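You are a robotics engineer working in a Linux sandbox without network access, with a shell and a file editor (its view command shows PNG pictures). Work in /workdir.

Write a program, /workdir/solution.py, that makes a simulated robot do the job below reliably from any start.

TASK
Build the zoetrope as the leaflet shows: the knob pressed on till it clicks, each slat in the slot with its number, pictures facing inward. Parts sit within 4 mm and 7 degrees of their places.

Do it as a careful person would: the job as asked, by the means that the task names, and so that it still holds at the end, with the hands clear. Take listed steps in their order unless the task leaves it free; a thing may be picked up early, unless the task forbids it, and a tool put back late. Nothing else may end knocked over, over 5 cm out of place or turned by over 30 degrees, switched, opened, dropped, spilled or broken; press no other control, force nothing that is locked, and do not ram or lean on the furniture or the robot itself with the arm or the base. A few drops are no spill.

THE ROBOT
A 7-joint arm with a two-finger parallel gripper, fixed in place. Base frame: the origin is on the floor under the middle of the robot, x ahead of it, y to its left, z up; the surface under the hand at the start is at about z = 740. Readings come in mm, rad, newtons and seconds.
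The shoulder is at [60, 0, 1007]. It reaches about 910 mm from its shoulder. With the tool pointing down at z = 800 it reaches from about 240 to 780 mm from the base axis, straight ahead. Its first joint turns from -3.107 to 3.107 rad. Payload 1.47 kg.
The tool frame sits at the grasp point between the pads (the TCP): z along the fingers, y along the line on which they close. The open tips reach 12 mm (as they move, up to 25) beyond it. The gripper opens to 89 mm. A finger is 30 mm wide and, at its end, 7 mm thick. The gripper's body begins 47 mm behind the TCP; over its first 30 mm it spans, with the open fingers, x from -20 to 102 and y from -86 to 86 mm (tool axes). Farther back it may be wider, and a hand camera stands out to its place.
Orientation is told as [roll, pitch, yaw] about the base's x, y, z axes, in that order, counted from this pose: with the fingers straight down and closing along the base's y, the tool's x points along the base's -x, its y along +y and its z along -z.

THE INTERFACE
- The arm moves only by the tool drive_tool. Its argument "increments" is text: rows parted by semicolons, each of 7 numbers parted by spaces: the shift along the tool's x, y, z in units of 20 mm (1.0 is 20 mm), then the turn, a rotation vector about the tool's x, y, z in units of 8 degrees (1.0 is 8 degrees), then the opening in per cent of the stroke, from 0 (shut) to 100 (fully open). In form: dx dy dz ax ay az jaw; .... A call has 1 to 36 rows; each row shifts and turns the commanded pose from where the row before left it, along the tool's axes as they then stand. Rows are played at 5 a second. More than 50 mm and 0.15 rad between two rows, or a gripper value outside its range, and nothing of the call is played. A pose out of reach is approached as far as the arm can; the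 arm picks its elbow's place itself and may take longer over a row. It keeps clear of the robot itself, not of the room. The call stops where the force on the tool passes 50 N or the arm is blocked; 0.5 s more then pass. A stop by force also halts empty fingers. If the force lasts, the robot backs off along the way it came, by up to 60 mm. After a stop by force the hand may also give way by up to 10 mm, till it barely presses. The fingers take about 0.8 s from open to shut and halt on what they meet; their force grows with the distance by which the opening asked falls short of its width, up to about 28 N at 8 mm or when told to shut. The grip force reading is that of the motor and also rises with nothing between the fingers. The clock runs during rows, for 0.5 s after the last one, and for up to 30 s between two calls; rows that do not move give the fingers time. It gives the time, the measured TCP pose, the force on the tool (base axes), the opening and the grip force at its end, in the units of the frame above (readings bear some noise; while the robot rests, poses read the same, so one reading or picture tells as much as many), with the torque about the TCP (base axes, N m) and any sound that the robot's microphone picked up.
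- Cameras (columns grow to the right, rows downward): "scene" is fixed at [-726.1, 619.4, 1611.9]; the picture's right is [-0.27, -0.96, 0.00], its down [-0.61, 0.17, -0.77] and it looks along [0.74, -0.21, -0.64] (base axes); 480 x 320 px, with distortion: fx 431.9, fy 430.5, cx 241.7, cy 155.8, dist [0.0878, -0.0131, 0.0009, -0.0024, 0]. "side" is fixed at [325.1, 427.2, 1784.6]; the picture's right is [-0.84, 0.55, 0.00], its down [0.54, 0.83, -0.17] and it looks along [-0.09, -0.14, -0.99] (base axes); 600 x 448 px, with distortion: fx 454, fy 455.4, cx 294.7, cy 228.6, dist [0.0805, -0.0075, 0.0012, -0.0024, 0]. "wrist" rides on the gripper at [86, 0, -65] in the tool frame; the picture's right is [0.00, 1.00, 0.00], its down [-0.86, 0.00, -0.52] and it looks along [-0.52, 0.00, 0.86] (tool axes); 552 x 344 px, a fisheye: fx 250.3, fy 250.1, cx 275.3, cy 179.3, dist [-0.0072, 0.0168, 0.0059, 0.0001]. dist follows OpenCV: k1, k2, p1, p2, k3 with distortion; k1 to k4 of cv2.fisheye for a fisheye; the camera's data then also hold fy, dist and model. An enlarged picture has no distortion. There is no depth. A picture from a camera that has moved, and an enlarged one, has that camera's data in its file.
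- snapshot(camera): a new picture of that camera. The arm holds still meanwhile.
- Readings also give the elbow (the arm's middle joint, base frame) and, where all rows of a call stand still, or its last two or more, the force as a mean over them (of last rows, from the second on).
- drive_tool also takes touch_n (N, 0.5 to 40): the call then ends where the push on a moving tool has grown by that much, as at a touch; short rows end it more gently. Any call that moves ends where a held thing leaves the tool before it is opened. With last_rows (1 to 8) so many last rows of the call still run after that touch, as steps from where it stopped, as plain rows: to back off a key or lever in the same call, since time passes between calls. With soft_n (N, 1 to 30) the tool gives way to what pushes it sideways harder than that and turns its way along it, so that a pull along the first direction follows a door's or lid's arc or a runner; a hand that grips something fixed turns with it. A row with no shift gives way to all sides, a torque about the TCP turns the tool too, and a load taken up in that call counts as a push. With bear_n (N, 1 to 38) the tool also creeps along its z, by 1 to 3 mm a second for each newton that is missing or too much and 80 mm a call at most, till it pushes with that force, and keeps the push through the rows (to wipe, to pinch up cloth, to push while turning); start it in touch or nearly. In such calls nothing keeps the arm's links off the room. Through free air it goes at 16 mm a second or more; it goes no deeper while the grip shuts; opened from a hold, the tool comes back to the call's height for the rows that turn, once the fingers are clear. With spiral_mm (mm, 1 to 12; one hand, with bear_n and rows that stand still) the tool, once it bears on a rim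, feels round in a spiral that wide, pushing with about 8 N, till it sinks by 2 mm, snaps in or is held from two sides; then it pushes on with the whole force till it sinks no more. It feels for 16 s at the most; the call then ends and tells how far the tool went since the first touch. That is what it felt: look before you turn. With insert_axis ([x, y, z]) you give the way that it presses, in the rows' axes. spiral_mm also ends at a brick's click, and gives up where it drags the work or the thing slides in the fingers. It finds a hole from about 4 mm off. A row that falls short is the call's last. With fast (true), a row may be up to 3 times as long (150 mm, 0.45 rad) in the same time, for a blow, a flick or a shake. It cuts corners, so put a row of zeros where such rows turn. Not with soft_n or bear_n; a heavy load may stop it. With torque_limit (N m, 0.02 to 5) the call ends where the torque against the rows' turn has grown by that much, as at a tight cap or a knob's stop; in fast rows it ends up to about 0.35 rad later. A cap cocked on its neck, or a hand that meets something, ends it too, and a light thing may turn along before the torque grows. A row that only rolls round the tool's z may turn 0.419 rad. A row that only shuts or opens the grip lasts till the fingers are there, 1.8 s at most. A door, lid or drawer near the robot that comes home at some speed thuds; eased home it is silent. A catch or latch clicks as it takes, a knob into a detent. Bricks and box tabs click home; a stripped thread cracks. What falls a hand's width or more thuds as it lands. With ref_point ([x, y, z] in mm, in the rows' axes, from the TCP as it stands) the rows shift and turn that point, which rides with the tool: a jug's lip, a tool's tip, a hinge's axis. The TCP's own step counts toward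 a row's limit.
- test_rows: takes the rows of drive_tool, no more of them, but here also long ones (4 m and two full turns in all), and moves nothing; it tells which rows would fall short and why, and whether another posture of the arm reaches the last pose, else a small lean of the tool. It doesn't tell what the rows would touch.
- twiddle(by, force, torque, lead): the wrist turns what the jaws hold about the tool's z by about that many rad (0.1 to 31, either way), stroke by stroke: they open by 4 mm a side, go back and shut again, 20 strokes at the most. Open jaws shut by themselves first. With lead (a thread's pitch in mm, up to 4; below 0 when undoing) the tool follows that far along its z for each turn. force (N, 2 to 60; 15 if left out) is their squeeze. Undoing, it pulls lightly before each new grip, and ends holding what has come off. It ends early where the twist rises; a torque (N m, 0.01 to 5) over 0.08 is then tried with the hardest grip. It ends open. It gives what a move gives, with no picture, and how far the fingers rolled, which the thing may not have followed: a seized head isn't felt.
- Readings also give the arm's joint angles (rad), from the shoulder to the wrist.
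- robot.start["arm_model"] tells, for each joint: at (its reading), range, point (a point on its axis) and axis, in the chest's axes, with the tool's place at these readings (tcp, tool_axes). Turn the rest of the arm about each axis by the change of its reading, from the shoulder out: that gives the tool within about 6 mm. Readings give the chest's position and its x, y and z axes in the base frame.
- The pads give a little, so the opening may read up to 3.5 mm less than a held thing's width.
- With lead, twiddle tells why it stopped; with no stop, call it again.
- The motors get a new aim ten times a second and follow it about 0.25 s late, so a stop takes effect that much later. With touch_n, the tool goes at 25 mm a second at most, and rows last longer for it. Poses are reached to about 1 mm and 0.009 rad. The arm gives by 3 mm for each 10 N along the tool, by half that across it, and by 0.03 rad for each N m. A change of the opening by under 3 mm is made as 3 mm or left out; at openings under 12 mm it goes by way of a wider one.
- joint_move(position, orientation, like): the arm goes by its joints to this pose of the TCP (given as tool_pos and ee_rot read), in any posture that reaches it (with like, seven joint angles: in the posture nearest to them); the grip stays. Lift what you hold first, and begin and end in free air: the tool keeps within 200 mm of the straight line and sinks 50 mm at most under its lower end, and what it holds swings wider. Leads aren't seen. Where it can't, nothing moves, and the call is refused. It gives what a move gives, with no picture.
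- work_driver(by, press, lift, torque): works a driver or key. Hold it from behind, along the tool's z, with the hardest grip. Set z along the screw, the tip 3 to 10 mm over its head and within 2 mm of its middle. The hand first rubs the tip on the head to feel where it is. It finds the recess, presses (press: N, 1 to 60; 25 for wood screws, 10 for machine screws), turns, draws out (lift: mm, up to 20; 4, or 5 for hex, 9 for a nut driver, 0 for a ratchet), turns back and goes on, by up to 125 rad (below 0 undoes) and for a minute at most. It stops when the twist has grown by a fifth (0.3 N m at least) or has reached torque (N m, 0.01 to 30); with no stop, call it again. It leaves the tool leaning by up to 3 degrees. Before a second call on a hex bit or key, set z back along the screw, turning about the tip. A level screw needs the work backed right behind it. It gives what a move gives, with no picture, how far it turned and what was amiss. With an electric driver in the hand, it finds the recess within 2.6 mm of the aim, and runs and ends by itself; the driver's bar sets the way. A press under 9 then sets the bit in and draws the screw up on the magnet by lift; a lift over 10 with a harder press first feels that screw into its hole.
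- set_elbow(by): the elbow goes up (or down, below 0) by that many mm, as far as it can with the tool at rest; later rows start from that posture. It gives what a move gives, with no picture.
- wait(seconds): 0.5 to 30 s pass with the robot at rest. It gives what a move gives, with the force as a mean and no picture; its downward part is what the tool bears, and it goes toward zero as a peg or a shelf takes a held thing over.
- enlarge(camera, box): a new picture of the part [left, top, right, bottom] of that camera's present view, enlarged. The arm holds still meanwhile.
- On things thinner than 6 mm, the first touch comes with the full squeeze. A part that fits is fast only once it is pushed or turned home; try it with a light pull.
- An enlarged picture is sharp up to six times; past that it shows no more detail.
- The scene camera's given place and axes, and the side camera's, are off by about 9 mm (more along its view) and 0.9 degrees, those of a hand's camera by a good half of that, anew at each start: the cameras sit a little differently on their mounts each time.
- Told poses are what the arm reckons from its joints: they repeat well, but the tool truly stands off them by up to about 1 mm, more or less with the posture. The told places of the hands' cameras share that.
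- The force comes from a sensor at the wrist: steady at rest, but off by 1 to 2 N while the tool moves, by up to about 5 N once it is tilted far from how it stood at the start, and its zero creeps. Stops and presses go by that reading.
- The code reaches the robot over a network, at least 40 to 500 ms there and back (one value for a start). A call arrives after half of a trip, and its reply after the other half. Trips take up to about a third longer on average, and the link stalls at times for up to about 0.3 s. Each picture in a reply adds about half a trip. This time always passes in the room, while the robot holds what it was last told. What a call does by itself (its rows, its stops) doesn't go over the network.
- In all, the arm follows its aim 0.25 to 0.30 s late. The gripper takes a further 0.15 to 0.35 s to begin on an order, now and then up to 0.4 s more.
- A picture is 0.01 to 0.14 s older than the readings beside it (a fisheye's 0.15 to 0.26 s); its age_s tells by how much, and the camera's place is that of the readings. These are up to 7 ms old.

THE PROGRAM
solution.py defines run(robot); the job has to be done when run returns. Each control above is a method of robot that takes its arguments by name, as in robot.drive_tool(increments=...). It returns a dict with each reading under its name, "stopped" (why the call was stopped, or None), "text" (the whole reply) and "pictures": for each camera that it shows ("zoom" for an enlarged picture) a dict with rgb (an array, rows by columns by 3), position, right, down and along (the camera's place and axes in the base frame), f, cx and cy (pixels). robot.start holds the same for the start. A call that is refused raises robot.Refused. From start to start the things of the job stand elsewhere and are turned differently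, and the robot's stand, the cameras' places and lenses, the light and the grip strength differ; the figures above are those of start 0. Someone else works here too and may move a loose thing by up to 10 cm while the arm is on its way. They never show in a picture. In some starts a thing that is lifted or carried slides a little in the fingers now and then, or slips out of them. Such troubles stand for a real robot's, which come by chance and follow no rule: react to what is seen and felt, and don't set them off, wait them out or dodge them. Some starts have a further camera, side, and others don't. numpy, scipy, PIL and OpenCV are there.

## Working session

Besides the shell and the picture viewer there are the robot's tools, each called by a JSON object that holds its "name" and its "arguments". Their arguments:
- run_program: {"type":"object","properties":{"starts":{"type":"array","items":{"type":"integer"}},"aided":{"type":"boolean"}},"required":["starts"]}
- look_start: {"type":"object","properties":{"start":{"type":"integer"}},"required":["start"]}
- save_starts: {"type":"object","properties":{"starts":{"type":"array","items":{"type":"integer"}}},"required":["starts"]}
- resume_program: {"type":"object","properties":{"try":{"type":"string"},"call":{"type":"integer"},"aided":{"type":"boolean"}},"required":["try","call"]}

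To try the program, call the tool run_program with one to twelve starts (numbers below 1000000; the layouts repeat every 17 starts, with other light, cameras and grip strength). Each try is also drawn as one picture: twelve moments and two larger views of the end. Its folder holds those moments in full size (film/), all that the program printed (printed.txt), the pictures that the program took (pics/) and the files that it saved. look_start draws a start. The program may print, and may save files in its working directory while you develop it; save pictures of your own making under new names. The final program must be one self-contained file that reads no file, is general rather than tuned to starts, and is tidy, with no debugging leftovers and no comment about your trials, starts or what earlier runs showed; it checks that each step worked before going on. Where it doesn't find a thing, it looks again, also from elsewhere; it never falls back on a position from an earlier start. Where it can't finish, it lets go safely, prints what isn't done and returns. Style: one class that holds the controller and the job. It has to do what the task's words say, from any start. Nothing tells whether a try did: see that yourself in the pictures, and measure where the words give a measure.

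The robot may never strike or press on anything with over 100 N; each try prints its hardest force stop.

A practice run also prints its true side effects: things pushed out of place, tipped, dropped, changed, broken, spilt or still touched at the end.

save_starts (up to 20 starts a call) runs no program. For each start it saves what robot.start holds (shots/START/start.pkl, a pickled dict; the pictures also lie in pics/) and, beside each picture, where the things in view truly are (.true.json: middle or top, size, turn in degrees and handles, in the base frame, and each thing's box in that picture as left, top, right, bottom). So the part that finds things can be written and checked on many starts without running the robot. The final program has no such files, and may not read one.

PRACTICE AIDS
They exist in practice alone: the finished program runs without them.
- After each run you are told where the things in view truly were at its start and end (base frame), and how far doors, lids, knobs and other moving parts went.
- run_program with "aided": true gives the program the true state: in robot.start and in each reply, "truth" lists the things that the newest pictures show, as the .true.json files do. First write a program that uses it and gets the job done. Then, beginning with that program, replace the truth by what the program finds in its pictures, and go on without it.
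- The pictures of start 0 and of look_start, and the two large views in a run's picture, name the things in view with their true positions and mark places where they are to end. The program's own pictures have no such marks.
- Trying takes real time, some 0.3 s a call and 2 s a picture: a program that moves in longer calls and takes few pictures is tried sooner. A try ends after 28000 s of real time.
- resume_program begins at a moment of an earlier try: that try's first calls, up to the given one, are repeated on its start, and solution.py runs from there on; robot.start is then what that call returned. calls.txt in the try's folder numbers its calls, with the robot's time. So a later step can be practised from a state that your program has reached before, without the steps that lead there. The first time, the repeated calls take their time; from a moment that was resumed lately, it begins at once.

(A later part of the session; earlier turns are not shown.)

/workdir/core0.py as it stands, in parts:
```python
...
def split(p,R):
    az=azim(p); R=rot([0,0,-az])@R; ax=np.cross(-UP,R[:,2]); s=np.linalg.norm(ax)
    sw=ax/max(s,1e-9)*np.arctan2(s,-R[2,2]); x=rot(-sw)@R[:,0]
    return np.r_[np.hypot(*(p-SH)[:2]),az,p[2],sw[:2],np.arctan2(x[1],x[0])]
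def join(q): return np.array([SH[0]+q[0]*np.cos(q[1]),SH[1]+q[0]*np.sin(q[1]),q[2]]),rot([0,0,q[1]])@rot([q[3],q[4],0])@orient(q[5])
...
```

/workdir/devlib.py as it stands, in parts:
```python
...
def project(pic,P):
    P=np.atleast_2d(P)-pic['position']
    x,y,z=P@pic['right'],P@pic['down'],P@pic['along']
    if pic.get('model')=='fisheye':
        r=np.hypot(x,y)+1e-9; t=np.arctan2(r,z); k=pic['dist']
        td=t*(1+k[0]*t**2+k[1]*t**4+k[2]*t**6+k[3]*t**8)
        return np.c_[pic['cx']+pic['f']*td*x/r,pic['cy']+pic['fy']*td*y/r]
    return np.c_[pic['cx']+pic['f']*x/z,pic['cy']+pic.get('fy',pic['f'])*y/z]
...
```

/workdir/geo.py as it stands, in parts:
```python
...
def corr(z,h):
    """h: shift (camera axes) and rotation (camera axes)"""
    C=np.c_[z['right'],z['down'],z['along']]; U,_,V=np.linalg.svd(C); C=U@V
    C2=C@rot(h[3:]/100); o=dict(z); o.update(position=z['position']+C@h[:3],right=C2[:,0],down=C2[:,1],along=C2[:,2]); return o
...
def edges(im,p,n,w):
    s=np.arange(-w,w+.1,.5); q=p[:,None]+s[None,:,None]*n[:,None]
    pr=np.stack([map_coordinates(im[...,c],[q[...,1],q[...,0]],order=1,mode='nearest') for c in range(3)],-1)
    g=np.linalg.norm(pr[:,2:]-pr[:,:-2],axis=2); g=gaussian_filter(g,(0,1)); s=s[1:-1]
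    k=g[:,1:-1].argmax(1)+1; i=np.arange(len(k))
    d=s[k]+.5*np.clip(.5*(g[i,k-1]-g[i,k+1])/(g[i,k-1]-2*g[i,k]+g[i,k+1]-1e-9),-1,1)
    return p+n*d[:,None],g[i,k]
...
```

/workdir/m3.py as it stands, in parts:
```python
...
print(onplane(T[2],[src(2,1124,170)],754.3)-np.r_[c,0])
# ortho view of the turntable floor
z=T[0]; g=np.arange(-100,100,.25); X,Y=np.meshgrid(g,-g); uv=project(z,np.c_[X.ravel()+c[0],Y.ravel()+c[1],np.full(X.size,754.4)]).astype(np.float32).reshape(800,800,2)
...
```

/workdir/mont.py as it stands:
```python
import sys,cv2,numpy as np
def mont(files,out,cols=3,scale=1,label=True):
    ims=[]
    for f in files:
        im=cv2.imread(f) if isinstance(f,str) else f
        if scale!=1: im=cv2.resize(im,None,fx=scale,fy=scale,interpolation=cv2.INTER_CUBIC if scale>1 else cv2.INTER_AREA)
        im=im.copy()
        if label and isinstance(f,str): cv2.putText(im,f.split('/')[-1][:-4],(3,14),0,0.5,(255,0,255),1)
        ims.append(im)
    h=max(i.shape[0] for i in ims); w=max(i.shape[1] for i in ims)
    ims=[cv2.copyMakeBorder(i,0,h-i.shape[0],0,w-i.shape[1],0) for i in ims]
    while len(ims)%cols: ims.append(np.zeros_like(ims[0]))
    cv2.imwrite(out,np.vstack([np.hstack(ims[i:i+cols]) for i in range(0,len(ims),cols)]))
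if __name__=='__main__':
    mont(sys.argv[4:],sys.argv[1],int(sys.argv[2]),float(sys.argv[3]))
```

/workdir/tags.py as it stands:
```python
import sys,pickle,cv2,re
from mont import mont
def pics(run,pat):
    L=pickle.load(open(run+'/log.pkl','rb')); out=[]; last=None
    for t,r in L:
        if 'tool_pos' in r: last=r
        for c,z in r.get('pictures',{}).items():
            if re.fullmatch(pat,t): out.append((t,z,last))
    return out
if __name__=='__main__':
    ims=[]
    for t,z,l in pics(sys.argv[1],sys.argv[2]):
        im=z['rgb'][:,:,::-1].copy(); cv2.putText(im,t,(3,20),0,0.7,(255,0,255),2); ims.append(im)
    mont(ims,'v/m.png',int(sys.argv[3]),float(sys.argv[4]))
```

```bash
cd /workdir; python3 - <<'E'
from geo import *
from mont import mont
import glob,json
print([ (t,z['rgb'].shape[0],round(z['f'])) for t,z,l in pics('runs/004_start2','.*')])
H=pickle.load(open('H.pkl','rb'))
out=[]
for run in sorted(H):
    s=int(run.split('start')[1]); T={}
    for f in glob.glob(f'shots/{s}/pics/*.true.json'):
        for t in json.load(open(f))['things']: T[t['name']]=t
    V=[corr(z,H[run]) for t,z,l in pics(run,'survey')]
    for n in ['thrust collar','ball bearing','hub weight','spacer sleeve']:
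        c=np.array(T[n]['centre'],float); k=0
        for z in sorted(V,key=lambda z:np.linalg.norm(z['position']-c))[:2]:
            u,v=project(z,c)[0]
            out.append(cv2.resize(cv2.getRectSubPix(z['rgb'][:,:,::-1].copy(),(60,60),(float(u),float(v))),(180,180),interpolation=cv2.INTER_CUBIC))
mont(out,'v/m.png',8,1)
E
```

```text
[('start', 320, 423), ('start', 344, 250), ('start', 448, 415), ('over', 344, 250), ('collar', 344, 250), ('collar', 552, 1253), ('bearing', 344, 250), ('bearing', 552, 1253), ('weight', 344, 250), ('weight', 552, 806), ('sleeve', 344, 250), ('sleeve', 552, 1229), ('knob', 344, 250), ('knob', 552, 495), ('tt', 344, 250), ('tt', 552, 356), ('tt', 344, 250), ('tt', 552, 1387), ('tt', 552, 1117), ('tt', 552, 1361), ('base', 344, 250), ('slat', 344, 250), ('slat', 552, 462), ('slat', 552, 1339), ('jaw100', 344, 250), ('jaw80', 344, 250), ('jaw60', 344, 250), ('jaw40', 344, 250), ('jaw20', 344, 250), ('jaw10', 344, 250), ('jaw0', 344, 250)]
```

View /workdir/v/m.png

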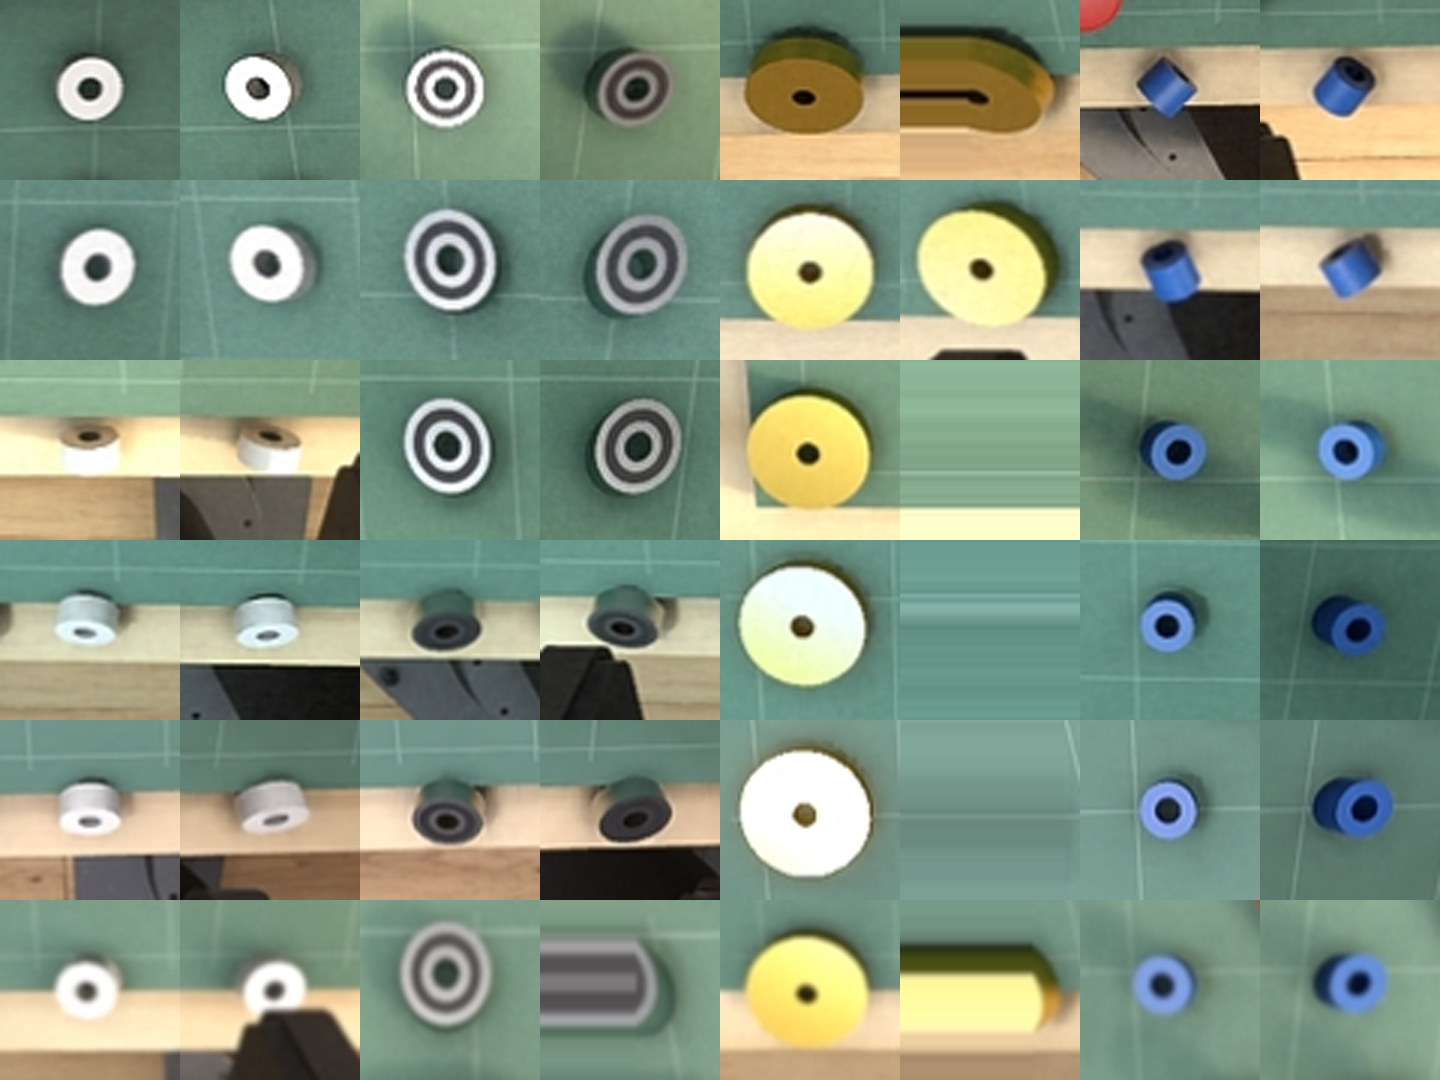

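```bash
cd /workdir; python3 - <<'E'
from geo import *
from mont import mont
ims=[z['rgb'][:,:,::-1] for t,z,l in pics('runs/004_start2','bearing') if z['f']>300]
K=[(t,z) for t,z,l in pics('runs/006_start8','knob.*|holder.*') if z['f']>300]
print([(t,round(z['f'])) for t,z in K])
ims+=[z['rgb'][:,:,::-1] for t,z in K][:7]
mont(ims,'v/m.png',4,.7)
for s in range(0,17,4):
    st=pickle.load(open(f'shots/{s}/start.pkl','rb')); print(st['chest position'],st['tool_pos'],[j['point'] for j in st['arm_model']['joints'][:2]] if 'joints' in st['arm_model'] else list(st['arm_model'])[:9])
E
```

```text
[('knob', 1533), ('knob', 1299), ('holder', 1555), ('holder', 1573)]
[0.1, -0.2, 1006.9] [462.3, 26.0, 995.3] ['at', 'range', 'point', 'axis', 'slides', 'tcp', 'tool_axes']
[0.1, 0.0, 1006.9] [393.0, 132.0, 1089.3] ['at', 'range', 'point', 'axis', 'slides', 'tcp', 'tool_axes']
[0.1, -0.2, 1006.9] [397.5, 246.9, 1062.9] ['at', 'range', 'point', 'axis', 'slides', 'tcp', 'tool_axes']
[-0.1, 0.1, 1007.0] [443.2, 249.5, 1003.3] ['at', 'range', 'point', 'axis', 'slides', 'tcp', 'tool_axes']
[0.0, -0.1, 1006.7] [74.2, 410.0, 1082.5] ['at', 'range', 'point', 'axis', 'slides', 'tcp', 'tool_axes']
```

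View /workdir/v/m.png

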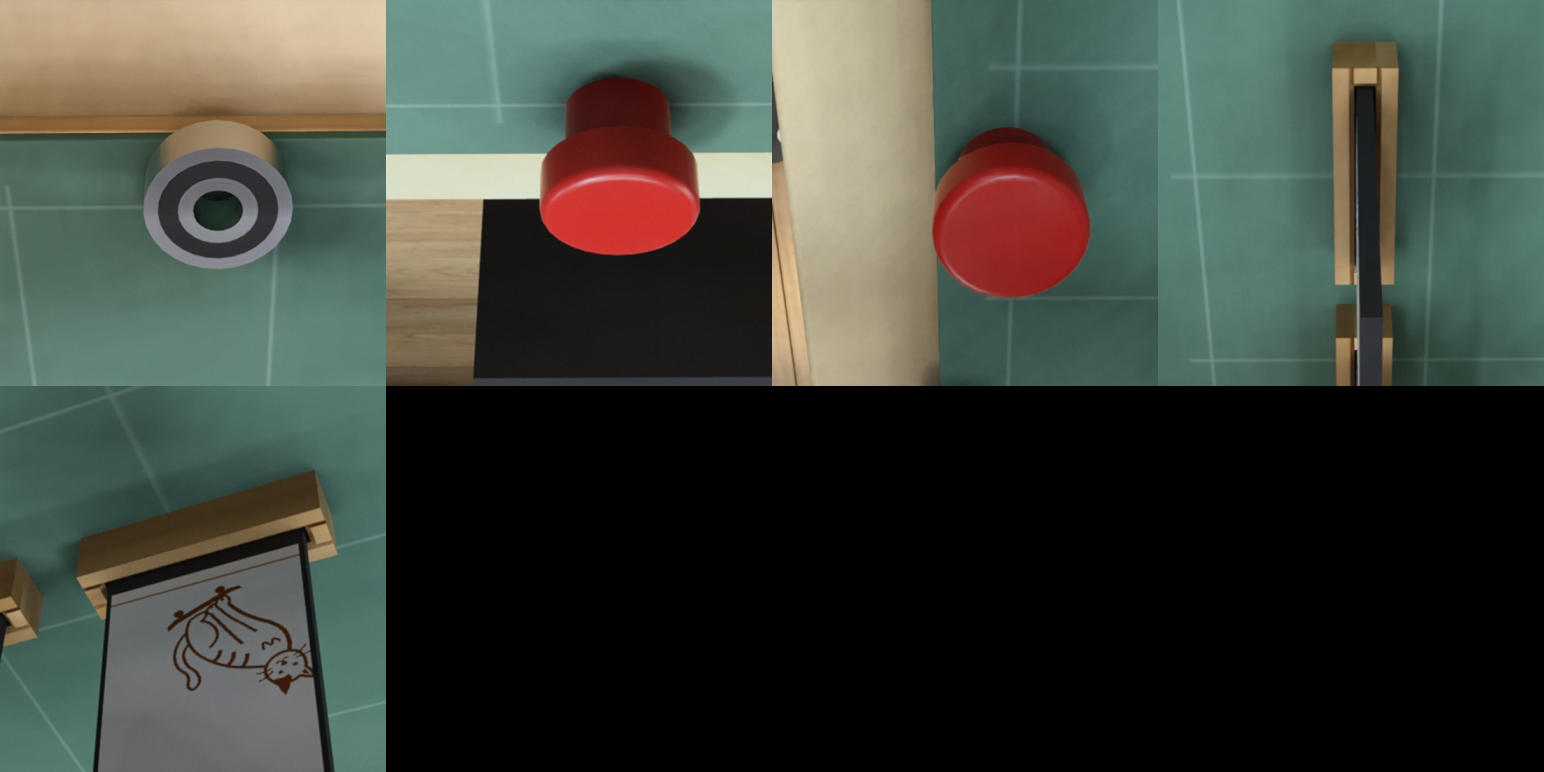

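```bash
mkdir -p /workdir/src && cd /workdir && cat > src/a_head.py <<'E'
"""Builds the zoetrope: collar, bearing, turntable, weight, sleeve, knob, twelve slats.

Lengths are in mm and angles in rad. A pose is a 4 x 4 matrix in the base frame. Every
thing is measured by fitting its outline to enlarged pictures of the wrist camera.
"""
from itertools import product
from types import SimpleNamespace

import cv2
import numpy as np
from scipy.ndimage import gaussian_filter, map_coordinates, maximum_filter
from scipy.optimize import least_squares, linear_sum_assignment
from scipy.spatial.transform import Rotation

UP = np.array([0., 0., 1.])
DEGREE = np.pi / 180

# The robot
SHOULDER = np.array([60., 0., 1007.])
ARM_LENGTH, WRIST_BACK, WRIST_OFFSET = 641, 247, 76
HEADING_LIMIT = 152 * DEGREE
FINGERS_DOWN = np.diag([-1., 1., -1.])
STROKE = 88.8

# The kit. A round thing is a list of cylinders (radius, bottom, top) about its own z,
# and of further circles (radius, height) that show on its faces.
TABLE_LEVEL, MAT_THICKNESS = 740, 9
BORE = 4.3
SPINDLE_TOP, BOSS_TOP = 117, 33.7
ROUND = {
    'collar': ([(11, -5, 5)], [(BORE, -5), (BORE, 5)]),
    'bearing': ([(13, -4.5, 4.5)], [(r, h) for r in (BORE, 7, 10.5) for h in (-4.5, 4.5)]),
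    'weight': ([(22, -5, 5)], [(BORE, -5), (BORE, 5)]),
    'sleeve': ([(9, -7, 7)], [(BORE, -7), (BORE, 7)]),
    'knob': ([(8.7, -18, -4.8), (12.9, -4.8, 4.4)], [(BORE, -18)]),
    'turntable': ([(95.4, -22, -17), (15, -17, 7)], [(BORE, 7)]),
    'base': ([(60, 0, 9.5), (13, 9.5, BOSS_TOP), (4, BOSS_TOP, SPINDLE_TOP - 1)],
             [(3, SPINDLE_TOP)]),
}
STACK = ['collar', 'bearing', 'turntable', 'weight', 'sleeve', 'knob']
SMALL_PARTS = [name for name in STACK if name != 'turntable']
SLAT = np.array([40., 3., 80.])


class Unfinished(Exception):
    """A step that could not be done."""


# Geometry

def unit(vectors):
    return vectors / (np.linalg.norm(vectors, axis=-1, keepdims=True) + 1e-12)


def wrap(angle):
    return (angle + np.pi) % (2 * np.pi) - np.pi


def bearing_of(vector):
    return np.arctan2(vector[1], vector[0])


def level(angle):
    return np.array([np.cos(angle), np.sin(angle), 0.])


def turn(vector):
    return Rotation.from_rotvec(vector).as_matrix()


def turn_vector(matrix):
    return Rotation.from_matrix(matrix).as_rotvec()


def pose(position=(0, 0, 0), rotation=np.eye(3)):
    matrix = np.eye(4)
    matrix[:3, :3], matrix[:3, 3] = rotation, position
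    return matrix


def inverse(frame):
    return np.linalg.inv(frame)


def raised(frame, height):
    return pose(height * UP) @ frame


def carry(frame, points):
    return np.asarray(points) @ frame[:3, :3].T + frame[:3, 3]


def tilt_of(frame):
    return np.arccos(np.clip(frame[2, 2], -1, 1))


def distance(first, second):
    return np.linalg.norm(first[:3, 3] - second[:3, 3])


def grid(*axes):
    return np.stack(np.meshgrid(*axes, indexing='ij'), -1).reshape(-1, len(axes)).astype(float)


# Pictures

def camera_frame(picture):
    left, _, right = np.linalg.svd(np.c_[picture['right'], picture['down'], picture['along']])
    return pose(picture['position'], left @ right)


def make_view(picture, mount=np.eye(4)):
    """A picture with the pose of its camera, corrected by the mount's error."""
    told = camera_frame(picture)
    return SimpleNamespace(rgb=picture['rgb'], told=told, frame=told @ mount, f=picture['f'],
                           centre=np.array([picture['cx'], picture['cy']]), cache={})


def project(view, points):
    local = (np.asarray(points) - view.frame[:3, 3]) @ view.frame[:3, :3]
    return view.centre + view.f * local[..., :2] / np.maximum(local[..., 2:], 1)


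def on_level(view, pixels, height):
    rays = np.c_[(pixels - view.centre) / view.f, np.ones(len(pixels))] @ view.frame[:3, :3].T
    return view.frame[:3, 3] + rays * ((height - view.frame[2, 3]) / rays[:, 2:])


def within(view, pixels, margin=3):
    return ((pixels > margin) & (pixels < np.array(view.rgb.shape[1::-1]) - 1 - margin)).all(-1)


def pixels_per_mm(view, point):
    return view.f / max((point - view.frame[:3, 3]) @ view.frame[:3, 2], 1)


def flatten(view, plane, width, height, scale):
    """What the view shows of the plane's x and y, with its origin in the middle and y upward."""
    rows, columns = np.mgrid[:round(height * scale) + 1, :round(width * scale) + 1] / scale
    local = np.stack([columns - width / 2, height / 2 - rows, 0 * rows], -1)
    pixels = project(view, carry(plane, local)).astype(np.float32)
    image = cv2.remap(view.rgb, pixels, None, cv2.INTER_LINEAR, borderMode=cv2.BORDER_REPLICATE)
    return image, within(view, pixels), local


def is_green(rgb):
    red, green, blue = np.moveaxis(cv2.GaussianBlur(rgb, (0, 0), 1) + 4., -1, 0)
    return (green > 1.13 * red) & (green > .93 * blue) & (green > 30)


def is_red(rgb):
    red, green, blue = np.moveaxis(rgb + 4., -1, 0)
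    return (red > 1.25 * green) & (red > 1.15 * blue) & (green < 1.15 * blue + 8)


def blobs(mask, opening):
    """The mask's patches, largest first, each as its pixels."""
    mask = cv2.morphologyEx(mask.astype(np.uint8), cv2.MORPH_OPEN, np.ones((opening, opening)))
    count, labels, stats, _ = cv2.connectedComponentsWithStats(mask)
    order = sorted(range(1, count), key=lambda label: -stats[label, cv2.CC_STAT_AREA])
    return [np.argwhere(labels == label)[:, ::-1] for label in order[:8]]


def smoothed(view):
    if 'smooth' not in view.cache:
        view.cache['smooth'] = cv2.GaussianBlur(16 * np.sqrt(view.rgb + np.float32(6)), (0, 0), 1)
    return view.cache['smooth']


def edge_field(view, blur):
    """Per pixel a complex number: its size tells how clear an edge is, its angle twice the normal's."""
    blur = round(max(blur, .6) * 2) / 2
    if blur not in view.cache:
        dy, dx = np.gradient(smoothed(view), axis=(0, 1))
        energy = (dx * dx + dy * dy).sum(2)
        field = ((dx + 1j * dy) ** 2).sum(2) / (energy + 4 + 6 * np.median(energy))
        view.cache[blur] = gaussian_filter(field.astype(np.complex64), blur)
    return view.cache[blur]


# Outlines

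def round_outline(name, eye):
    """Points and tangents of the edges that an eye sees of a round thing, in the thing's frame."""
    cylinders, circles = ROUND[name]
    points, tangents = [], []
    for radius, height in circles + [(r, h) for r, *ends in cylinders for h in ends]:
        angles = np.linspace(0, 2 * np.pi, int(min(12 + 2 * radius, 90)), endpoint=False)
        points.append(np.c_[radius * np.cos(angles), radius * np.sin(angles), 0 * angles + height])
        tangents.append(np.c_[-np.sin(angles), np.cos(angles), 0 * angles])
    slope = np.hypot(*eye[:2]) / np.linalg.norm(eye)
    for (radius, bottom, top), side in product(cylinders, (-1, 1)):
        angle = bearing_of(eye) + side * np.arccos(min(radius / (np.hypot(*eye[:2]) + 1e-9), 1))
        heights = np.linspace(bottom, top, int(min((top - bottom) * slope / 1.8, 16)) + 2)[1:-1]
        points.append(radius * level(angle) + np.outer(heights, UP))
        tangents.append(np.outer(np.ones_like(heights), UP))
    points, tangents = np.vstack(points), np.vstack(tangents)
    rays = unit(eye - points) + 1e-9
    flat = (rays[:, :2] ** 2).sum(1)
    nearest = -(points[:, :2] * rays[:, :2]).sum(1) / flat
    seen = np.ones(len(points), bool)
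    for radius, bottom, top in cylinders:
        square = nearest ** 2 - ((points[:, :2] ** 2).sum(1) - (radius - .02) ** 2) / flat
        chord = np.sqrt(np.maximum(square, 0))
        ends = (np.array([[bottom], [top]]) - points[:, 2]) / rays[:, 2]
        enters = np.maximum(np.maximum(nearest - chord, ends.min(0)), 0)
        seen &= np.minimum(nearest + chord, ends.max(0)) - enters < .05
    for (radius, _, top), (wider, *_) in zip(cylinders, cylinders[1:]):
        if wider > radius:
            seen &= (points[:, 2] != top) | (np.hypot(*points[:, :2].T) > radius + .1)
    return points[seen], tangents[seen]


def slat_outline(eye):
    """The same for a slat: x along its width, y out of its back, z up."""
    points, tangents = [], []
    for axis, signs in product(range(3), product((-1, 1), repeat=2)):
        others = [other for other in range(3) if other != axis]
        if any(sign * eye[other] > SLAT[other] / 2 for sign, other in zip(signs, others)):
            count = (16, 4, 16)[axis]
            edge = np.zeros((count, 3))
            edge[:, others] = signs * SLAT[others] / 2
            edge[:, axis] = ((np.arange(count) + .5) / count - .5) * SLAT[axis]
            points.append(edge)
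            tangents.append(np.tile(np.eye(3)[axis], (count, 1)))
    return np.vstack(points), np.vstack(tangents)


def outline(name, frame, view, keep=None):
    """A thing's visible edges: their points, pixels and normals in the picture."""
    eye = (view.frame[:3, 3] - frame[:3, 3]) @ frame[:3, :3]
    points, tangents = round_outline(name, eye) if name in ROUND else slat_outline(eye)
    points, tangents = carry(frame, points), tangents @ frame[:3, :3].T
    if keep:
        kept = keep(points, view)
        points, tangents = points[kept], tangents[kept]
    pixels = project(view, points)
    return points, pixels, unit(project(view, points + .01 * tangents) - pixels)[:, ::-1] * [1, -1]


def support(name, frame, views, shifts=np.zeros((1, 3)), slack=0., keep=None):
    """How well the pictures' edges bear out a thing's outline (1 at best), for each shift of it."""
    total, count = np.zeros(len(shifts)), np.zeros(len(shifts))
    centre = frame[:3, 3]
    for view in views:
        _, pixels, normals = outline(name, frame, view, keep)
        field = edge_field(view, slack * pixels_per_mm(view, centre))
        pixels = pixels + (project(view, centre + shifts) - project(view, centre))[:, None]
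        shown = within(view, pixels)
        columns, rows = np.moveaxis(np.rint(pixels * shown[..., None]).astype(int), -1, 0)
        total += ((field[rows, columns] * (normals @ [1, -1j]) ** 2).real * shown).sum(1)
        count += np.maximum(shown.sum(1), .3 * len(normals))
    return total / np.maximum(count, 1)


def edge_offsets(view, pixels, normals, reach):
    """How far along each normal the best edge lies, and a weight for it."""
    steps = np.arange(-reach - 1, reach + 1.1, .5)
    where = (pixels[:, None] + steps[:, None] * normals[:, None]).astype(np.float32)
    profile = cv2.remap(smoothed(view), where, None, cv2.INTER_CUBIC, borderMode=cv2.BORDER_REPLICATE)
    slope, steps = np.linalg.norm(profile[:, 2:] - profile[:, :-2], axis=2), steps[1:-1]
    before, middle, after = slope[:, :-2], slope[:, 1:-1], slope[:, 2:]
    merit = middle * (middle >= np.maximum(before, after)) / (1 + 2 * (steps[1:-1] / reach) ** 2)
    best = np.arange(len(pixels)), merit.argmax(1)
    fraction = (before - after)[best] / ((before - 2 * middle + after)[best] - 1e-6) / 4
    weights = merit[best] ** 2 / (merit[best] ** 2 + 6) * within(view, pixels)
    return steps[1:-1][best[1]] + np.clip(fraction, -.25, .25), weights


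def fit(name, frame, views, spread, reaches=(2, 1.5, 1, .7, .5, .5), keep=None, mount=None):
    """Moves a thing's outline onto the edges. spread: how far it may shift and turn, in its own axes.

    Given a mount, the camera's mount is fitted too, in place.
    """
    start = frame
    stiffness = np.r_[np.square(spread) ** -1., np.full(6, 1e12 if mount is None else 1e-3)]
    for reach in reaches:
        rows, offsets, weights, bounds = [], [], [], []
        for view in views:
            points, pixels, normals = outline(name, frame, view, keep)
            if not within(view, pixels).any():
                continue
            window = max(reach * pixels_per_mm(view, frame[:3, 3]), 2)
            offset, weight = edge_offsets(view, pixels, normals, window)
            seen, own = carry(inverse(view.frame), points), carry(inverse(frame), points)
            slope = np.c_[normals * view.f, -(normals * (pixels - view.centre)).sum(1)] / seen[:, 2:]
            own_slope = slope @ view.frame[:3, :3].T @ frame[:3, :3]
            rows.append(np.c_[own_slope, np.cross(own, own_slope), -slope, -np.cross(seen, slope)])
            offsets.append(offset)
            weights.append(weight)
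            bounds.append(np.full(len(offset), max(window / 4, .6)))
        if not rows:
            break
        rows, offsets, weights, bounds = map(np.concatenate, (rows, offsets, weights, bounds))
        back = inverse(frame) @ start
        pull = stiffness * np.r_[back[:3, 3], turn_vector(back[:3, :3]), np.zeros(6)]
        step = np.zeros(12)
        for scale in (3, 2, 1, 1, 1):
            weighted = rows.T * weights / (1 + ((offsets - rows @ step) / (scale * bounds)) ** 2)
            step = np.linalg.solve(weighted @ rows + np.diag(stiffness), weighted @ offsets + pull)
        frame = frame @ pose(step[:3], turn(step[3:6]))
        if mount is not None:
            mount[:] = mount @ pose(step[6:9], turn(step[9:]))
            for view in views:
                view.frame = view.told @ mount
    return frame
E
cat > t1.py <<'E'
exec(open('src/a_head.py').read())
import pickle,glob,json,time
from tags import pics
from mont import mont
np.set_printoptions(precision=2,suppress=True,linewidth=200)
def truth(s):
    T={}
    for f in glob.glob(f'shots/{s%17}/pics/*.true.json'):
        for t in json.load(open(f))['things']: T[t['name']]=t
    return T
def draw(view,items,scale=2,crop=None):
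    im=cv2.resize(((view.rgb[:,:,::-1]/255.)**.7*255).astype(np.uint8),None,fx=scale,fy=scale,interpolation=cv2.INTER_CUBIC)
    for name,fr in items:
        for u,v in outline(name,fr,view)[1]:
            if abs(u)<1e4 and abs(v)<1e4: cv2.circle(im,(int((u+.5)*scale),int((v+.5)*scale)),1,(255,0,255),-1)
    if crop is not None:
        c=(project(view,items[0][1][:3,3])+.5)*scale; im=cv2.getRectSubPix(im,(crop,crop),tuple(map(float,c)))
    return im
if __name__=='__main__':
  H=pickle.load(open('H.pkl','rb')); M={}; out=[]
  for run in sorted(H):
    V=[make_view(z) for t,z,l in pics(run,'base')]
    rims=[cv2.convexHull(blobs(is_red(v.rgb),5)[0])[:,0].astype(float) for v in V]
    rims=[r[within(v,r)] for r,v in zip(rims,V)]
    def res(x):
        for v in V: v.frame=v.told@pose(x[2:5],turn(x[5:]/100))
        return np.concatenate([np.linalg.norm(on_level(v,r,756)[:,:2]-x[:2],axis=1)-60.5 for v,r in zip(V,rims)]+[x[5:],x[2:5]*.05])
    x=least_squares(res,np.r_[on_level(V[0],rims[0],756)[:,:2].mean(0),np.zeros(6)],loss='soft_l1').x; res(x)
    mount=pose(x[2:5],turn(x[5:]/100)); t0=time.time()
    b=fit('base',pose([*x[:2],749]),V,[9,9,9,1e-4,1e-4,1e-4],(4,3,3,2,2,1.5,1,.7,.7),mount=mount)
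    print(run,b[:3,3],mount[:3,3],turn_vector(mount[:3,:3])*100,H[run],support('base',b,V),time.time()-t0)
    M[run]=mount,b; out.append(draw(V[2],[('base',b)],1))
  pickle.dump(M,open('M.pkl','wb')); mont(out,'v/m.png',3,.9)
E
python3 t1.py
```

```text
runs/007_start0 [311.28 453.8  749.85] [-4.36 -1.05 -1.36] [ 0.32 -0.46  0.59] [-4.11 -1.06 -1.11  0.36 -0.59  0.83] [0.77] 0.2021808624267578
runs/007_start1 [347.49 486.88 749.02] [ 8.36  2.87 13.09] [ 0.69 -0.5  -0.28] [ 8.42  2.52 13.49  0.63 -0.54 -0.23] [0.78] 0.17655396461486816
runs/007_start10 [452.76 451.74 748.64] [-0.96  3.67 -2.48] [-0.38  0.52 -0.54] [-0.06  3.84 -2.18 -0.28  0.1   0.07] [0.78] 0.18116998672485352
runs/007_start16 [277.04 488.95 750.21] [-8.75  1.11 -1.68] [-0.28  1.62 -3.34] [-6.1   0.31 -0.11 -0.22  0.32 -0.86] [0.81] 0.17708563804626465
runs/007_start4 [275.68 487.8  749.67] [-5.69  3.15  2.11] [-0.83  0.07 -0.13] [-4.96  2.75  1.63 -0.99 -0.31  0.55] [0.83] 0.1686711311340332
runs/007_start5 [417.92 559.72 750.33] [-1.64  4.22 -2.33] [ 0.36  1.22 -1.27] [-0.74  4.03 -1.19  0.4   0.8  -0.61] [0.8] 0.1799921989440918
```

View /workdir/v/m.png

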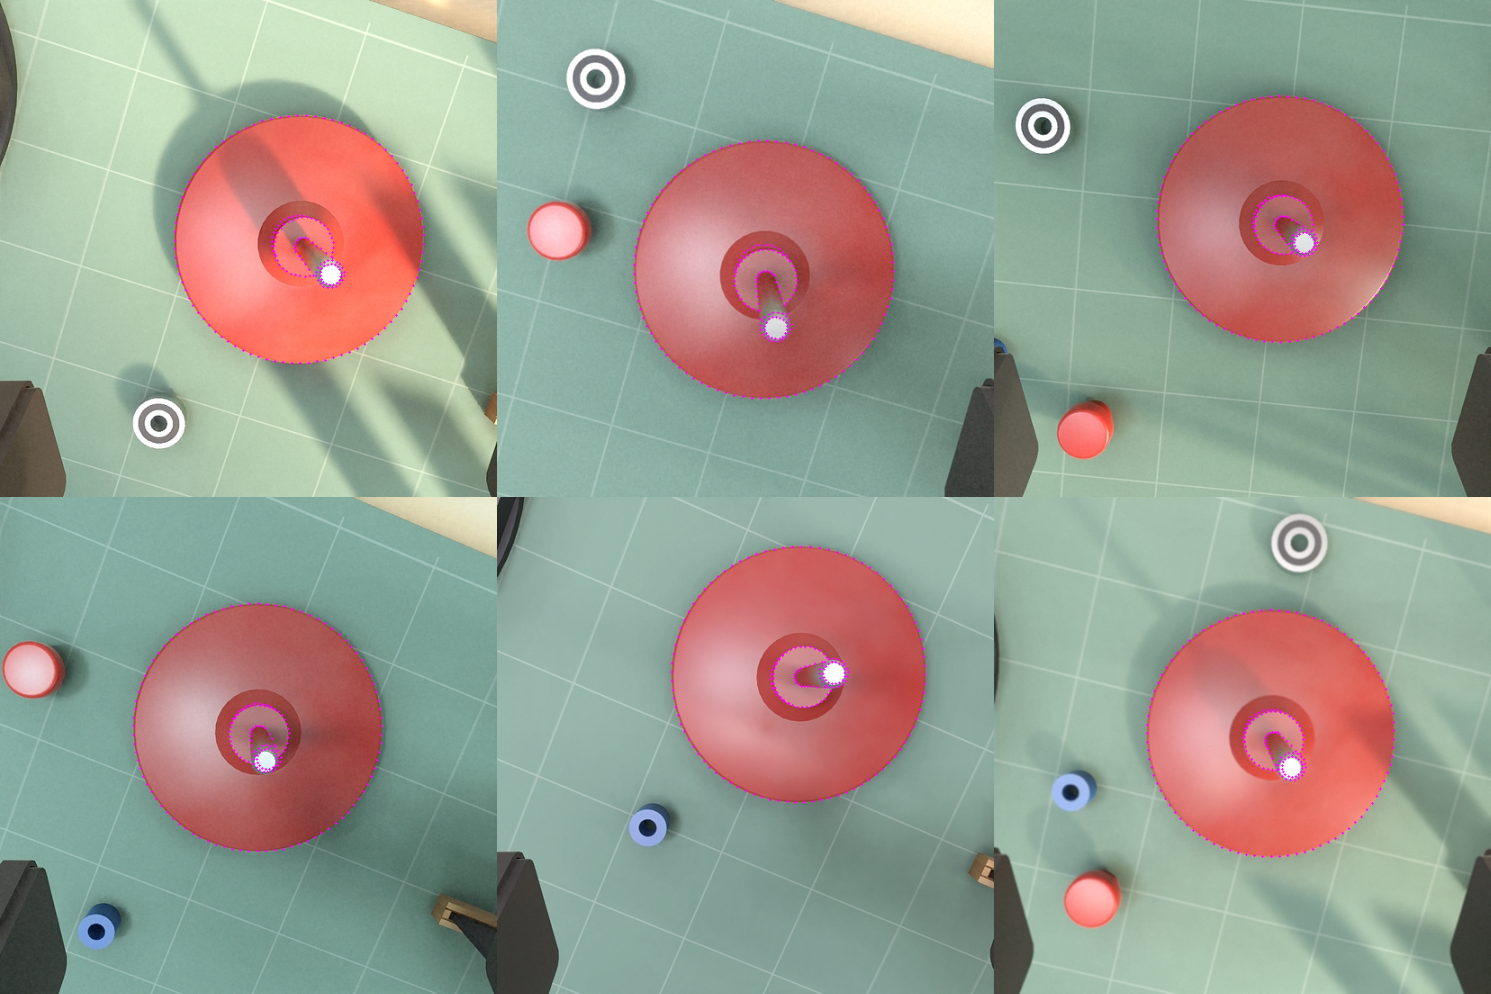

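```bash
cd /workdir && python3 - <<'E'
import re
s=open('src/a_head.py').read()
s=s.replace("""    'base': ([(60, 0, 9.5), (13, 9.5, BOSS_TOP), (4, BOSS_TOP, SPINDLE_TOP - 1)],
             [(3, SPINDLE_TOP)]),""","""    'base': ([(60, 0, 9.5), (4, BOSS_TOP, SPINDLE_TOP - 1)], [(13, BOSS_TOP), (3, SPINDLE_TOP)]),""")
s=s.replace("from scipy.ndimage import gaussian_filter, map_coordinates, maximum_filter","from scipy.ndimage import gaussian_filter, maximum_filter, median_filter")
s+='''

# Finding things

def find_mat(pictures, height):
    """The green mat's pose (x away from the robot) and half size, from pixels' rays."""
    points = []
    for view, undistort in pictures:
        patches = blobs(is_green(view.rgb), 3)
        for patch in patches:
            if len(patch) > .1 * len(patches[0]) and len(patch) > 300:
                points.append(on_level(view, undistort(patch.astype(float)), height)[:, :2])
    if not points:
        return None
    centre, size, angle = cv2.minAreaRect(np.vstack(points).astype(np.float32))
    outward = level(angle * DEGREE + (np.pi / 2 if size[0] > size[1] else 0))
    outward *= np.sign(outward[:2] @ (centre - SHOULDER[:2]))
    return pose([*centre, height], turn(bearing_of(outward) * UP)), np.sort(size) / 2


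def standing_out(view, plane, half):
    """Places on the plane that differ from their surroundings both along and across it."""
    image, shown, local = flatten(view, plane, *(2 * half), .5)
    lab = cv2.cvtColor(image, cv2.COLOR_RGB2LAB) * np.float32([.6, 1.5, 1.5])
    contrast = np.min([np.linalg.norm(lab - median_filter(lab, size), axis=2)
                       for size in ((55, 1, 1), (1, 55, 1))], 0)
    contrast = np.minimum(contrast, 35) * shown
    found = []
    for size in (2.2, 6):
        strength = gaussian_filter(contrast, size)
        peaks = (strength == maximum_filter(strength, 11)) & (strength > 4)
        found += zip(strength[peaks], carry(plane, local[peaks]))
    return found


def attitudes(name):
    """The ways in which a round part may lie."""
    found = []
    for tilt in range(0, 181 if name == 'knob' else 91, 15):
        count = max(round(18 * np.sin(tilt * DEGREE)), 1)
        sweep = np.pi if tilt == 90 and name != 'knob' else 2 * np.pi
        found += [turn(level(angle) * tilt * DEGREE) for angle in np.arange(count) * sweep / count]
    return found


def depth_of(name, rotation):
    """How far a thing reaches below its origin."""
    if name not in ROUND:
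        return np.abs(rotation[2]) @ SLAT / 2
    upright = rotation[2, 2]
    return max(radius * np.sqrt(max(1 - upright ** 2, 0)) - end * upright
               for radius, *ends in ROUND[name][0] for end in ends)


def colour_of(name, frame, views):
    """The median colour of a round part in each view."""
    radius, bottom, top = ROUND[name][0][-1]
    ring = np.array([.8 * radius * level(angle) for angle in np.arange(24) * np.pi / 12])
    colours = []
    for view in views:
        height = top if (view.frame[:3, 3] - frame[:3, 3]) @ frame[:3, 2] > 0 else bottom
        pixels = project(view, carry(frame, np.vstack([ring + height * UP, .5 * ring + (top + bottom) / 2 * UP])))
        columns, rows = np.rint(pixels[within(view, pixels)]).astype(int).T
        if len(rows):
            colours.append(np.median(view.rgb[rows, columns], 0))
    return colours


def colour_fits(name, colour):
    red, green, blue = colour + 6
    if name == 'knob':
        return red > 1.12 * green and red > 1.08 * blue and green < 1.2 * blue
    if name == 'sleeve':
        return blue > 1.15 * green and blue > 1.3 * red
    if name == 'weight':
        return blue < .8 * min(red, green) and red < 1.6 * green or green > 200
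    spread = max(red, green, blue) / min(red, green, blue)
    return spread < 1.5 and (name == 'bearing' or green > 90)


def search_part(name, place, views, levels, reach=8):
    """The best fit of a round part near a place, and its support."""
    steps = np.arange(-reach, reach + .1, 1.6)
    shifts = grid(steps, steps, levels)
    trials = []
    for rotation in attitudes(name):
        frame = pose([*place[:2], depth_of(name, rotation)], rotation)
        centre = pose(shifts.mean(0)) @ frame
        scores = support(name, centre, views, shifts - shifts.mean(0), slack=.8)
        trials.append((scores.max(), pose(shifts[scores.argmax()]) @ frame))
    trials.sort(key=lambda trial: -trial[0])
    fits = [fit(name, frame, views, [1, 1, 1, .1, .1, 1e-4]) for _, frame in trials[:4]]
    scores = [support(name, frame, views)[0] for frame in fits]
    return max(scores), fits[int(np.argmax(scores))]
'''
open('src/a_head.py','w').write(s)
E
cat > t2.py <<'E'
from t1 import *
H=pickle.load(open('H.pkl','rb')); M=pickle.load(open('M.pkl','rb')); out=[]
NM={'collar':'thrust collar','bearing':'ball bearing','weight':'hub weight','sleeve':'spacer sleeve'}
for run in sorted(H):
    s=int(run.split('start')[1]); T=truth(s); h=H[run]; mount=pose(h[:3],turn(h[3:]/100)); base=M[run][1]
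    V=[make_view(z,mount) for t,z,l in pics(run,'survey')]
    mat,half=find_mat([(v,lambda p:p) for v in V],749); print(run,mat[:3,3],half*2,bearing_of(mat[:3,0])/DEGREE)
    t0=time.time(); C=[]
    for v in V: C+=standing_out(v,raised(mat,5),half+[30,60])
    tt=np.array(T['slotted turntable']['centre']); sl=np.array([t['centre'] for n,t in T.items() if 'slat' in n])
    C=[c for c in C if np.hypot(*(c[1]-tt)[:2])>100 and np.hypot(*(c[1]-base[:3,3])[:2])>64]
    C.sort(key=lambda c:-c[0]); K=[]
    for st,p in C:
        if all(np.linalg.norm(p-q)>6 for _,q in K): K.append((st,p))
    K2=[k for k in K if (k[1]-base[:3,3])@mat[:3,1]>-90]
    print(len(K),len(K2),time.time()-t0)
    for n in SMALL_PARTS:
        t0=time.time(); R=[]
        for st,p in K2:
            W=[v for v in V if within(v,project(v,p),15)]
            if not W: continue
            sc,fr=search_part(n,p,W,[740,749]); col=colour_of(n,fr,W)
            R.append((sc,fr,np.mean([colour_fits(n,c) for c in col]),W,st,col))
        R.sort(key=lambda r:-r[0]*(.4+.6*r[2])); c=np.array(T[NM[n]]['centre']) if n in NM else R[0][1][:3,3]
        print('  ',n,' '.join('%.2f/%.1f(%.0f)'%(r[0],r[2],np.linalg.norm(r[1][:3,3]-c)) for r in R[:5]),'tilt %.0f'%(tilt_of(R[0][1])/DEGREE),R[0][1][:3,3]-c,'st%.0f'%R[0][4],R[0][5][0],'%.1fs'%(time.time()-t0))
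        out.append(draw(R[0][3][0],[(n,R[0][1])],4,220))
mont(out,'v/m.png',10,.7)
E
python3 t2.py
```

```text
runs/007_start0 [279.98 422.85 749.  ] [329.07 739.2 ] 45.0071029663086
163 59 0.8877191543579102
   collar 0.89/1.0(2) 0.67/1.0(326) 0.84/0.7(165) 0.64/1.0(101) 0.62/1.0(226) tilt 14 [0.31 1.25 1.89] st33 [255. 255. 255.] 12.2s
   bearing 0.89/1.0(3) 0.77/1.0(265) 0.77/1.0(361) 0.77/1.0(135) 0.77/1.0(262) tilt 1 [0.1  2.19 1.5 ] st34 [143.  140.5 142. ] 19.7s
   weight 0.84/1.0(3) 0.62/1.0(10) 0.52/1.0(474) 0.52/1.0(354) 0.50/1.0(358) tilt 25 [0.27 2.45 1.24] st18 [139.  103.5  33.5] 15.3s
   sleeve 0.74/1.0(3) 0.73/1.0(3) 0.74/0.0(175) 0.74/0.0(108) 0.73/0.0(176) tilt 91 [0.5  2.58 1.12] st34 [39.5 56.5 88. ] 12.2s
   knob 0.87/1.0(0) 0.87/1.0(0) 0.63/0.5(178) 0.40/0.5(411) 0.68/0.0(182) tilt 2 [0. 0. 0.] st35 [220.   89.5  88. ] 25.5s
runs/007_start1 [316.53 455.89 749.  ] [329.77 739.62] 44.914020538330085
87 25 0.7664947509765625
   collar 0.94/1.0(2) 0.67/1.0(224) 0.63/1.0(222) 0.88/0.5(112) 0.57/1.0(240) tilt 4 [1.98 0.1  0.38] st33 [254.5 253.  252. ] 5.2s
   bearing 0.91/1.0(1) 0.78/1.0(275) 0.76/1.0(315) 0.75/1.0(305) 0.74/1.0(321) tilt 1 [ 1.4  -0.26  0.  ] st33 [187.5 189.5 195. ] 8.5s
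   weight 0.88/1.0(2) 0.88/1.0(2) 0.88/1.0(2) 0.88/1.0(2) 0.88/1.0(2) tilt 1 [ 1.39  1.22 -0.39] st26 [254. 249. 165.] 6.9s
   sleeve 0.70/1.0(1) 0.70/1.0(1) 0.85/0.0(297) 0.68/0.0(211) 0.63/0.0(42) tilt 92 [0.57 0.47 0.63] st34 [ 79.5  98.5 154.5] 5.8s
   knob 0.91/1.0(0) 0.91/1.0(0) 0.79/0.0(70) 0.65/0.0(82) 0.47/0.0(236) tilt 1 [0. 0. 0.] st35 [234. 130. 133.] 11.4s
runs/007_start10 [421.44 421.11 749.  ] [328.2  738.34] 45.01556777954101
79 30 0.8027896881103516
   collar 0.71/1.0(11) 0.71/1.0(11) 0.64/1.0(130) 0.62/1.0(50) 0.61/1.0(375) tilt 62 [ 1.98 -1.09 11.12] st28 [249.5 239.  224.5] 5.8s
   bearing 0.93/1.0(1) 0.83/1.0(256) 0.82/1.0(261) 0.76/1.0(293) 0.76/1.0(287) tilt 1 [ 0.4  -0.4   0.37] st34 [178.  184.5 189.5] 9.2s
   weight 0.91/1.0(9) 0.90/1.0(6) 0.59/1.0(230) 0.66/0.5(228) 0.35/1.0(46) tilt 3 [-3.17 -1.17 -8.67] st32 [252.5 221.5 106.5] 6.9s
   sleeve 0.89/1.0(1) 0.85/0.0(123) 0.62/0.0(194) 0.62/0.0(143) 0.60/0.0(201) tilt 0 [ 0.66 -0.37 -0.36] st34 [112. 159. 231.] 5.3s
   knob 0.88/1.0(0) 0.88/1.0(0) 0.84/0.0(150) 0.72/0.0(66) 0.41/0.5(167) tilt 3 [0. 0. 0.] st35 [255.  124.5 124. ] 10.8s
runs/007_start16 [242.78 455.13 749.  ] [339.84 741.99] 44.83588409423828
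82 26 0.8051338195800781
   collar 0.65/1.0(3) 0.64/1.0(292) 0.64/1.0(258) 0.61/1.0(155) 0.59/1.0(38) tilt 38 [ 0.59  2.66 -1.88] st30 [227.  246.5 248.5] 5.9s
   bearing 0.78/1.0(249) 0.78/1.0(212) 0.78/1.0(198) 0.76/1.0(21) 0.75/1.0(169) tilt 73 [-58.27 241.27  12.72] st4 [219. 218. 185.] 9.4s
   weight 0.94/1.0(7) 0.64/1.0(233) 0.63/1.0(87) 0.59/0.3(327) 0.37/0.7(308) tilt 4 [2.9  3.26 4.83] st35 [241.  255.  235.5] 7.4s
   sleeve 0.88/1.0(2) 0.87/1.0(2) 0.64/0.0(99) 0.63/0.0(329) 0.60/0.0(134) tilt 9 [ 0.21  1.59 -0.35] st34 [ 64.5  97.5 150. ] 5.6s
   knob 0.92/1.0(0) 0.92/1.0(0) 0.74/0.0(136) 0.73/0.0(137) 0.53/0.0(199) tilt 2 [0. 0. 0.] st35 [222.5 141.  143. ] 11.8s
runs/007_start4 [242.   454.66 749.  ] [335.08 739.11] 45.06210327148438
71 26 0.7186460494995117
   collar 0.69/1.0(1) 0.68/1.0(1) 0.64/1.0(170) 0.64/1.0(170) 0.63/1.0(55) tilt 39 [0.3  0.34 0.58] st30 [251.5 241.  238. ] 5.8s
   bearing 0.78/1.0(311) 0.78/1.0(35) 0.76/1.0(80) 0.76/1.0(84) 0.75/1.0(100) tilt 74 [-107.21  291.57    4.52] st5 [130.5 157.  145. ] 9.1s
   weight 0.97/1.0(5) 0.69/1.0(95) 0.63/1.0(73) 0.62/1.0(313) 0.61/0.7(306) tilt 15 [-0.79  0.41  5.11] st34 [255. 255. 255.] 7.1s
   sleeve 0.92/1.0(2) 0.92/1.0(2) 0.69/0.0(211) 0.66/0.0(152) 0.66/0.0(168) tilt 5 [-0.07  0.81  1.36] st26 [123.  148.  212.5] 5.8s
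   knob 0.92/1.0(0) 0.46/1.0(366) 0.48/0.5(326) 0.47/0.5(365) 0.77/0.0(193) tilt 1 [0. 0. 0.] st35 [254.   70.5  68.5] 11.8s
runs/007_start5 [386.29 529.26 749.  ] [327.64 737.79] 45.167224884033196
130 34 0.6548314094543457
   collar 0.93/1.0(309) 0.89/1.0(305) 0.85/1.0(305) 0.71/1.0(2) 0.63/1.0(27) tilt 6 [261.7  163.43  -9.54] st26 [92. 89. 87.] 6.4s
   bearing 0.95/1.0(8) 0.92/1.0(4) 0.91/1.0(4) 0.81/1.0(342) 0.78/1.0(338) tilt 17 [ 3.02  5.16 -5.36] st26 [176.  173.5 171.5] 10.1s
   weight 0.87/1.0(4) 0.86/1.0(1) 0.62/1.0(109) 0.59/1.0(29) 0.58/1.0(50) tilt 5 [-1.27  0.42 -3.51] st28 [255. 247. 125.] 8.0s
   sleeve 0.88/1.0(3) 0.92/0.0(161) 0.83/0.0(162) 0.82/0.0(161) 0.65/0.0(153) tilt 9 [-0.12  2.7   2.  ] st34 [111.  137.5 187.5] 6.1s
   knob 0.88/1.0(0) 0.88/1.0(0) 0.93/0.0(196) 0.89/0.0(193) 0.89/0.0(193) tilt 2 [0. 0. 0.] st35 [255. 148. 146.] 12.6s
```

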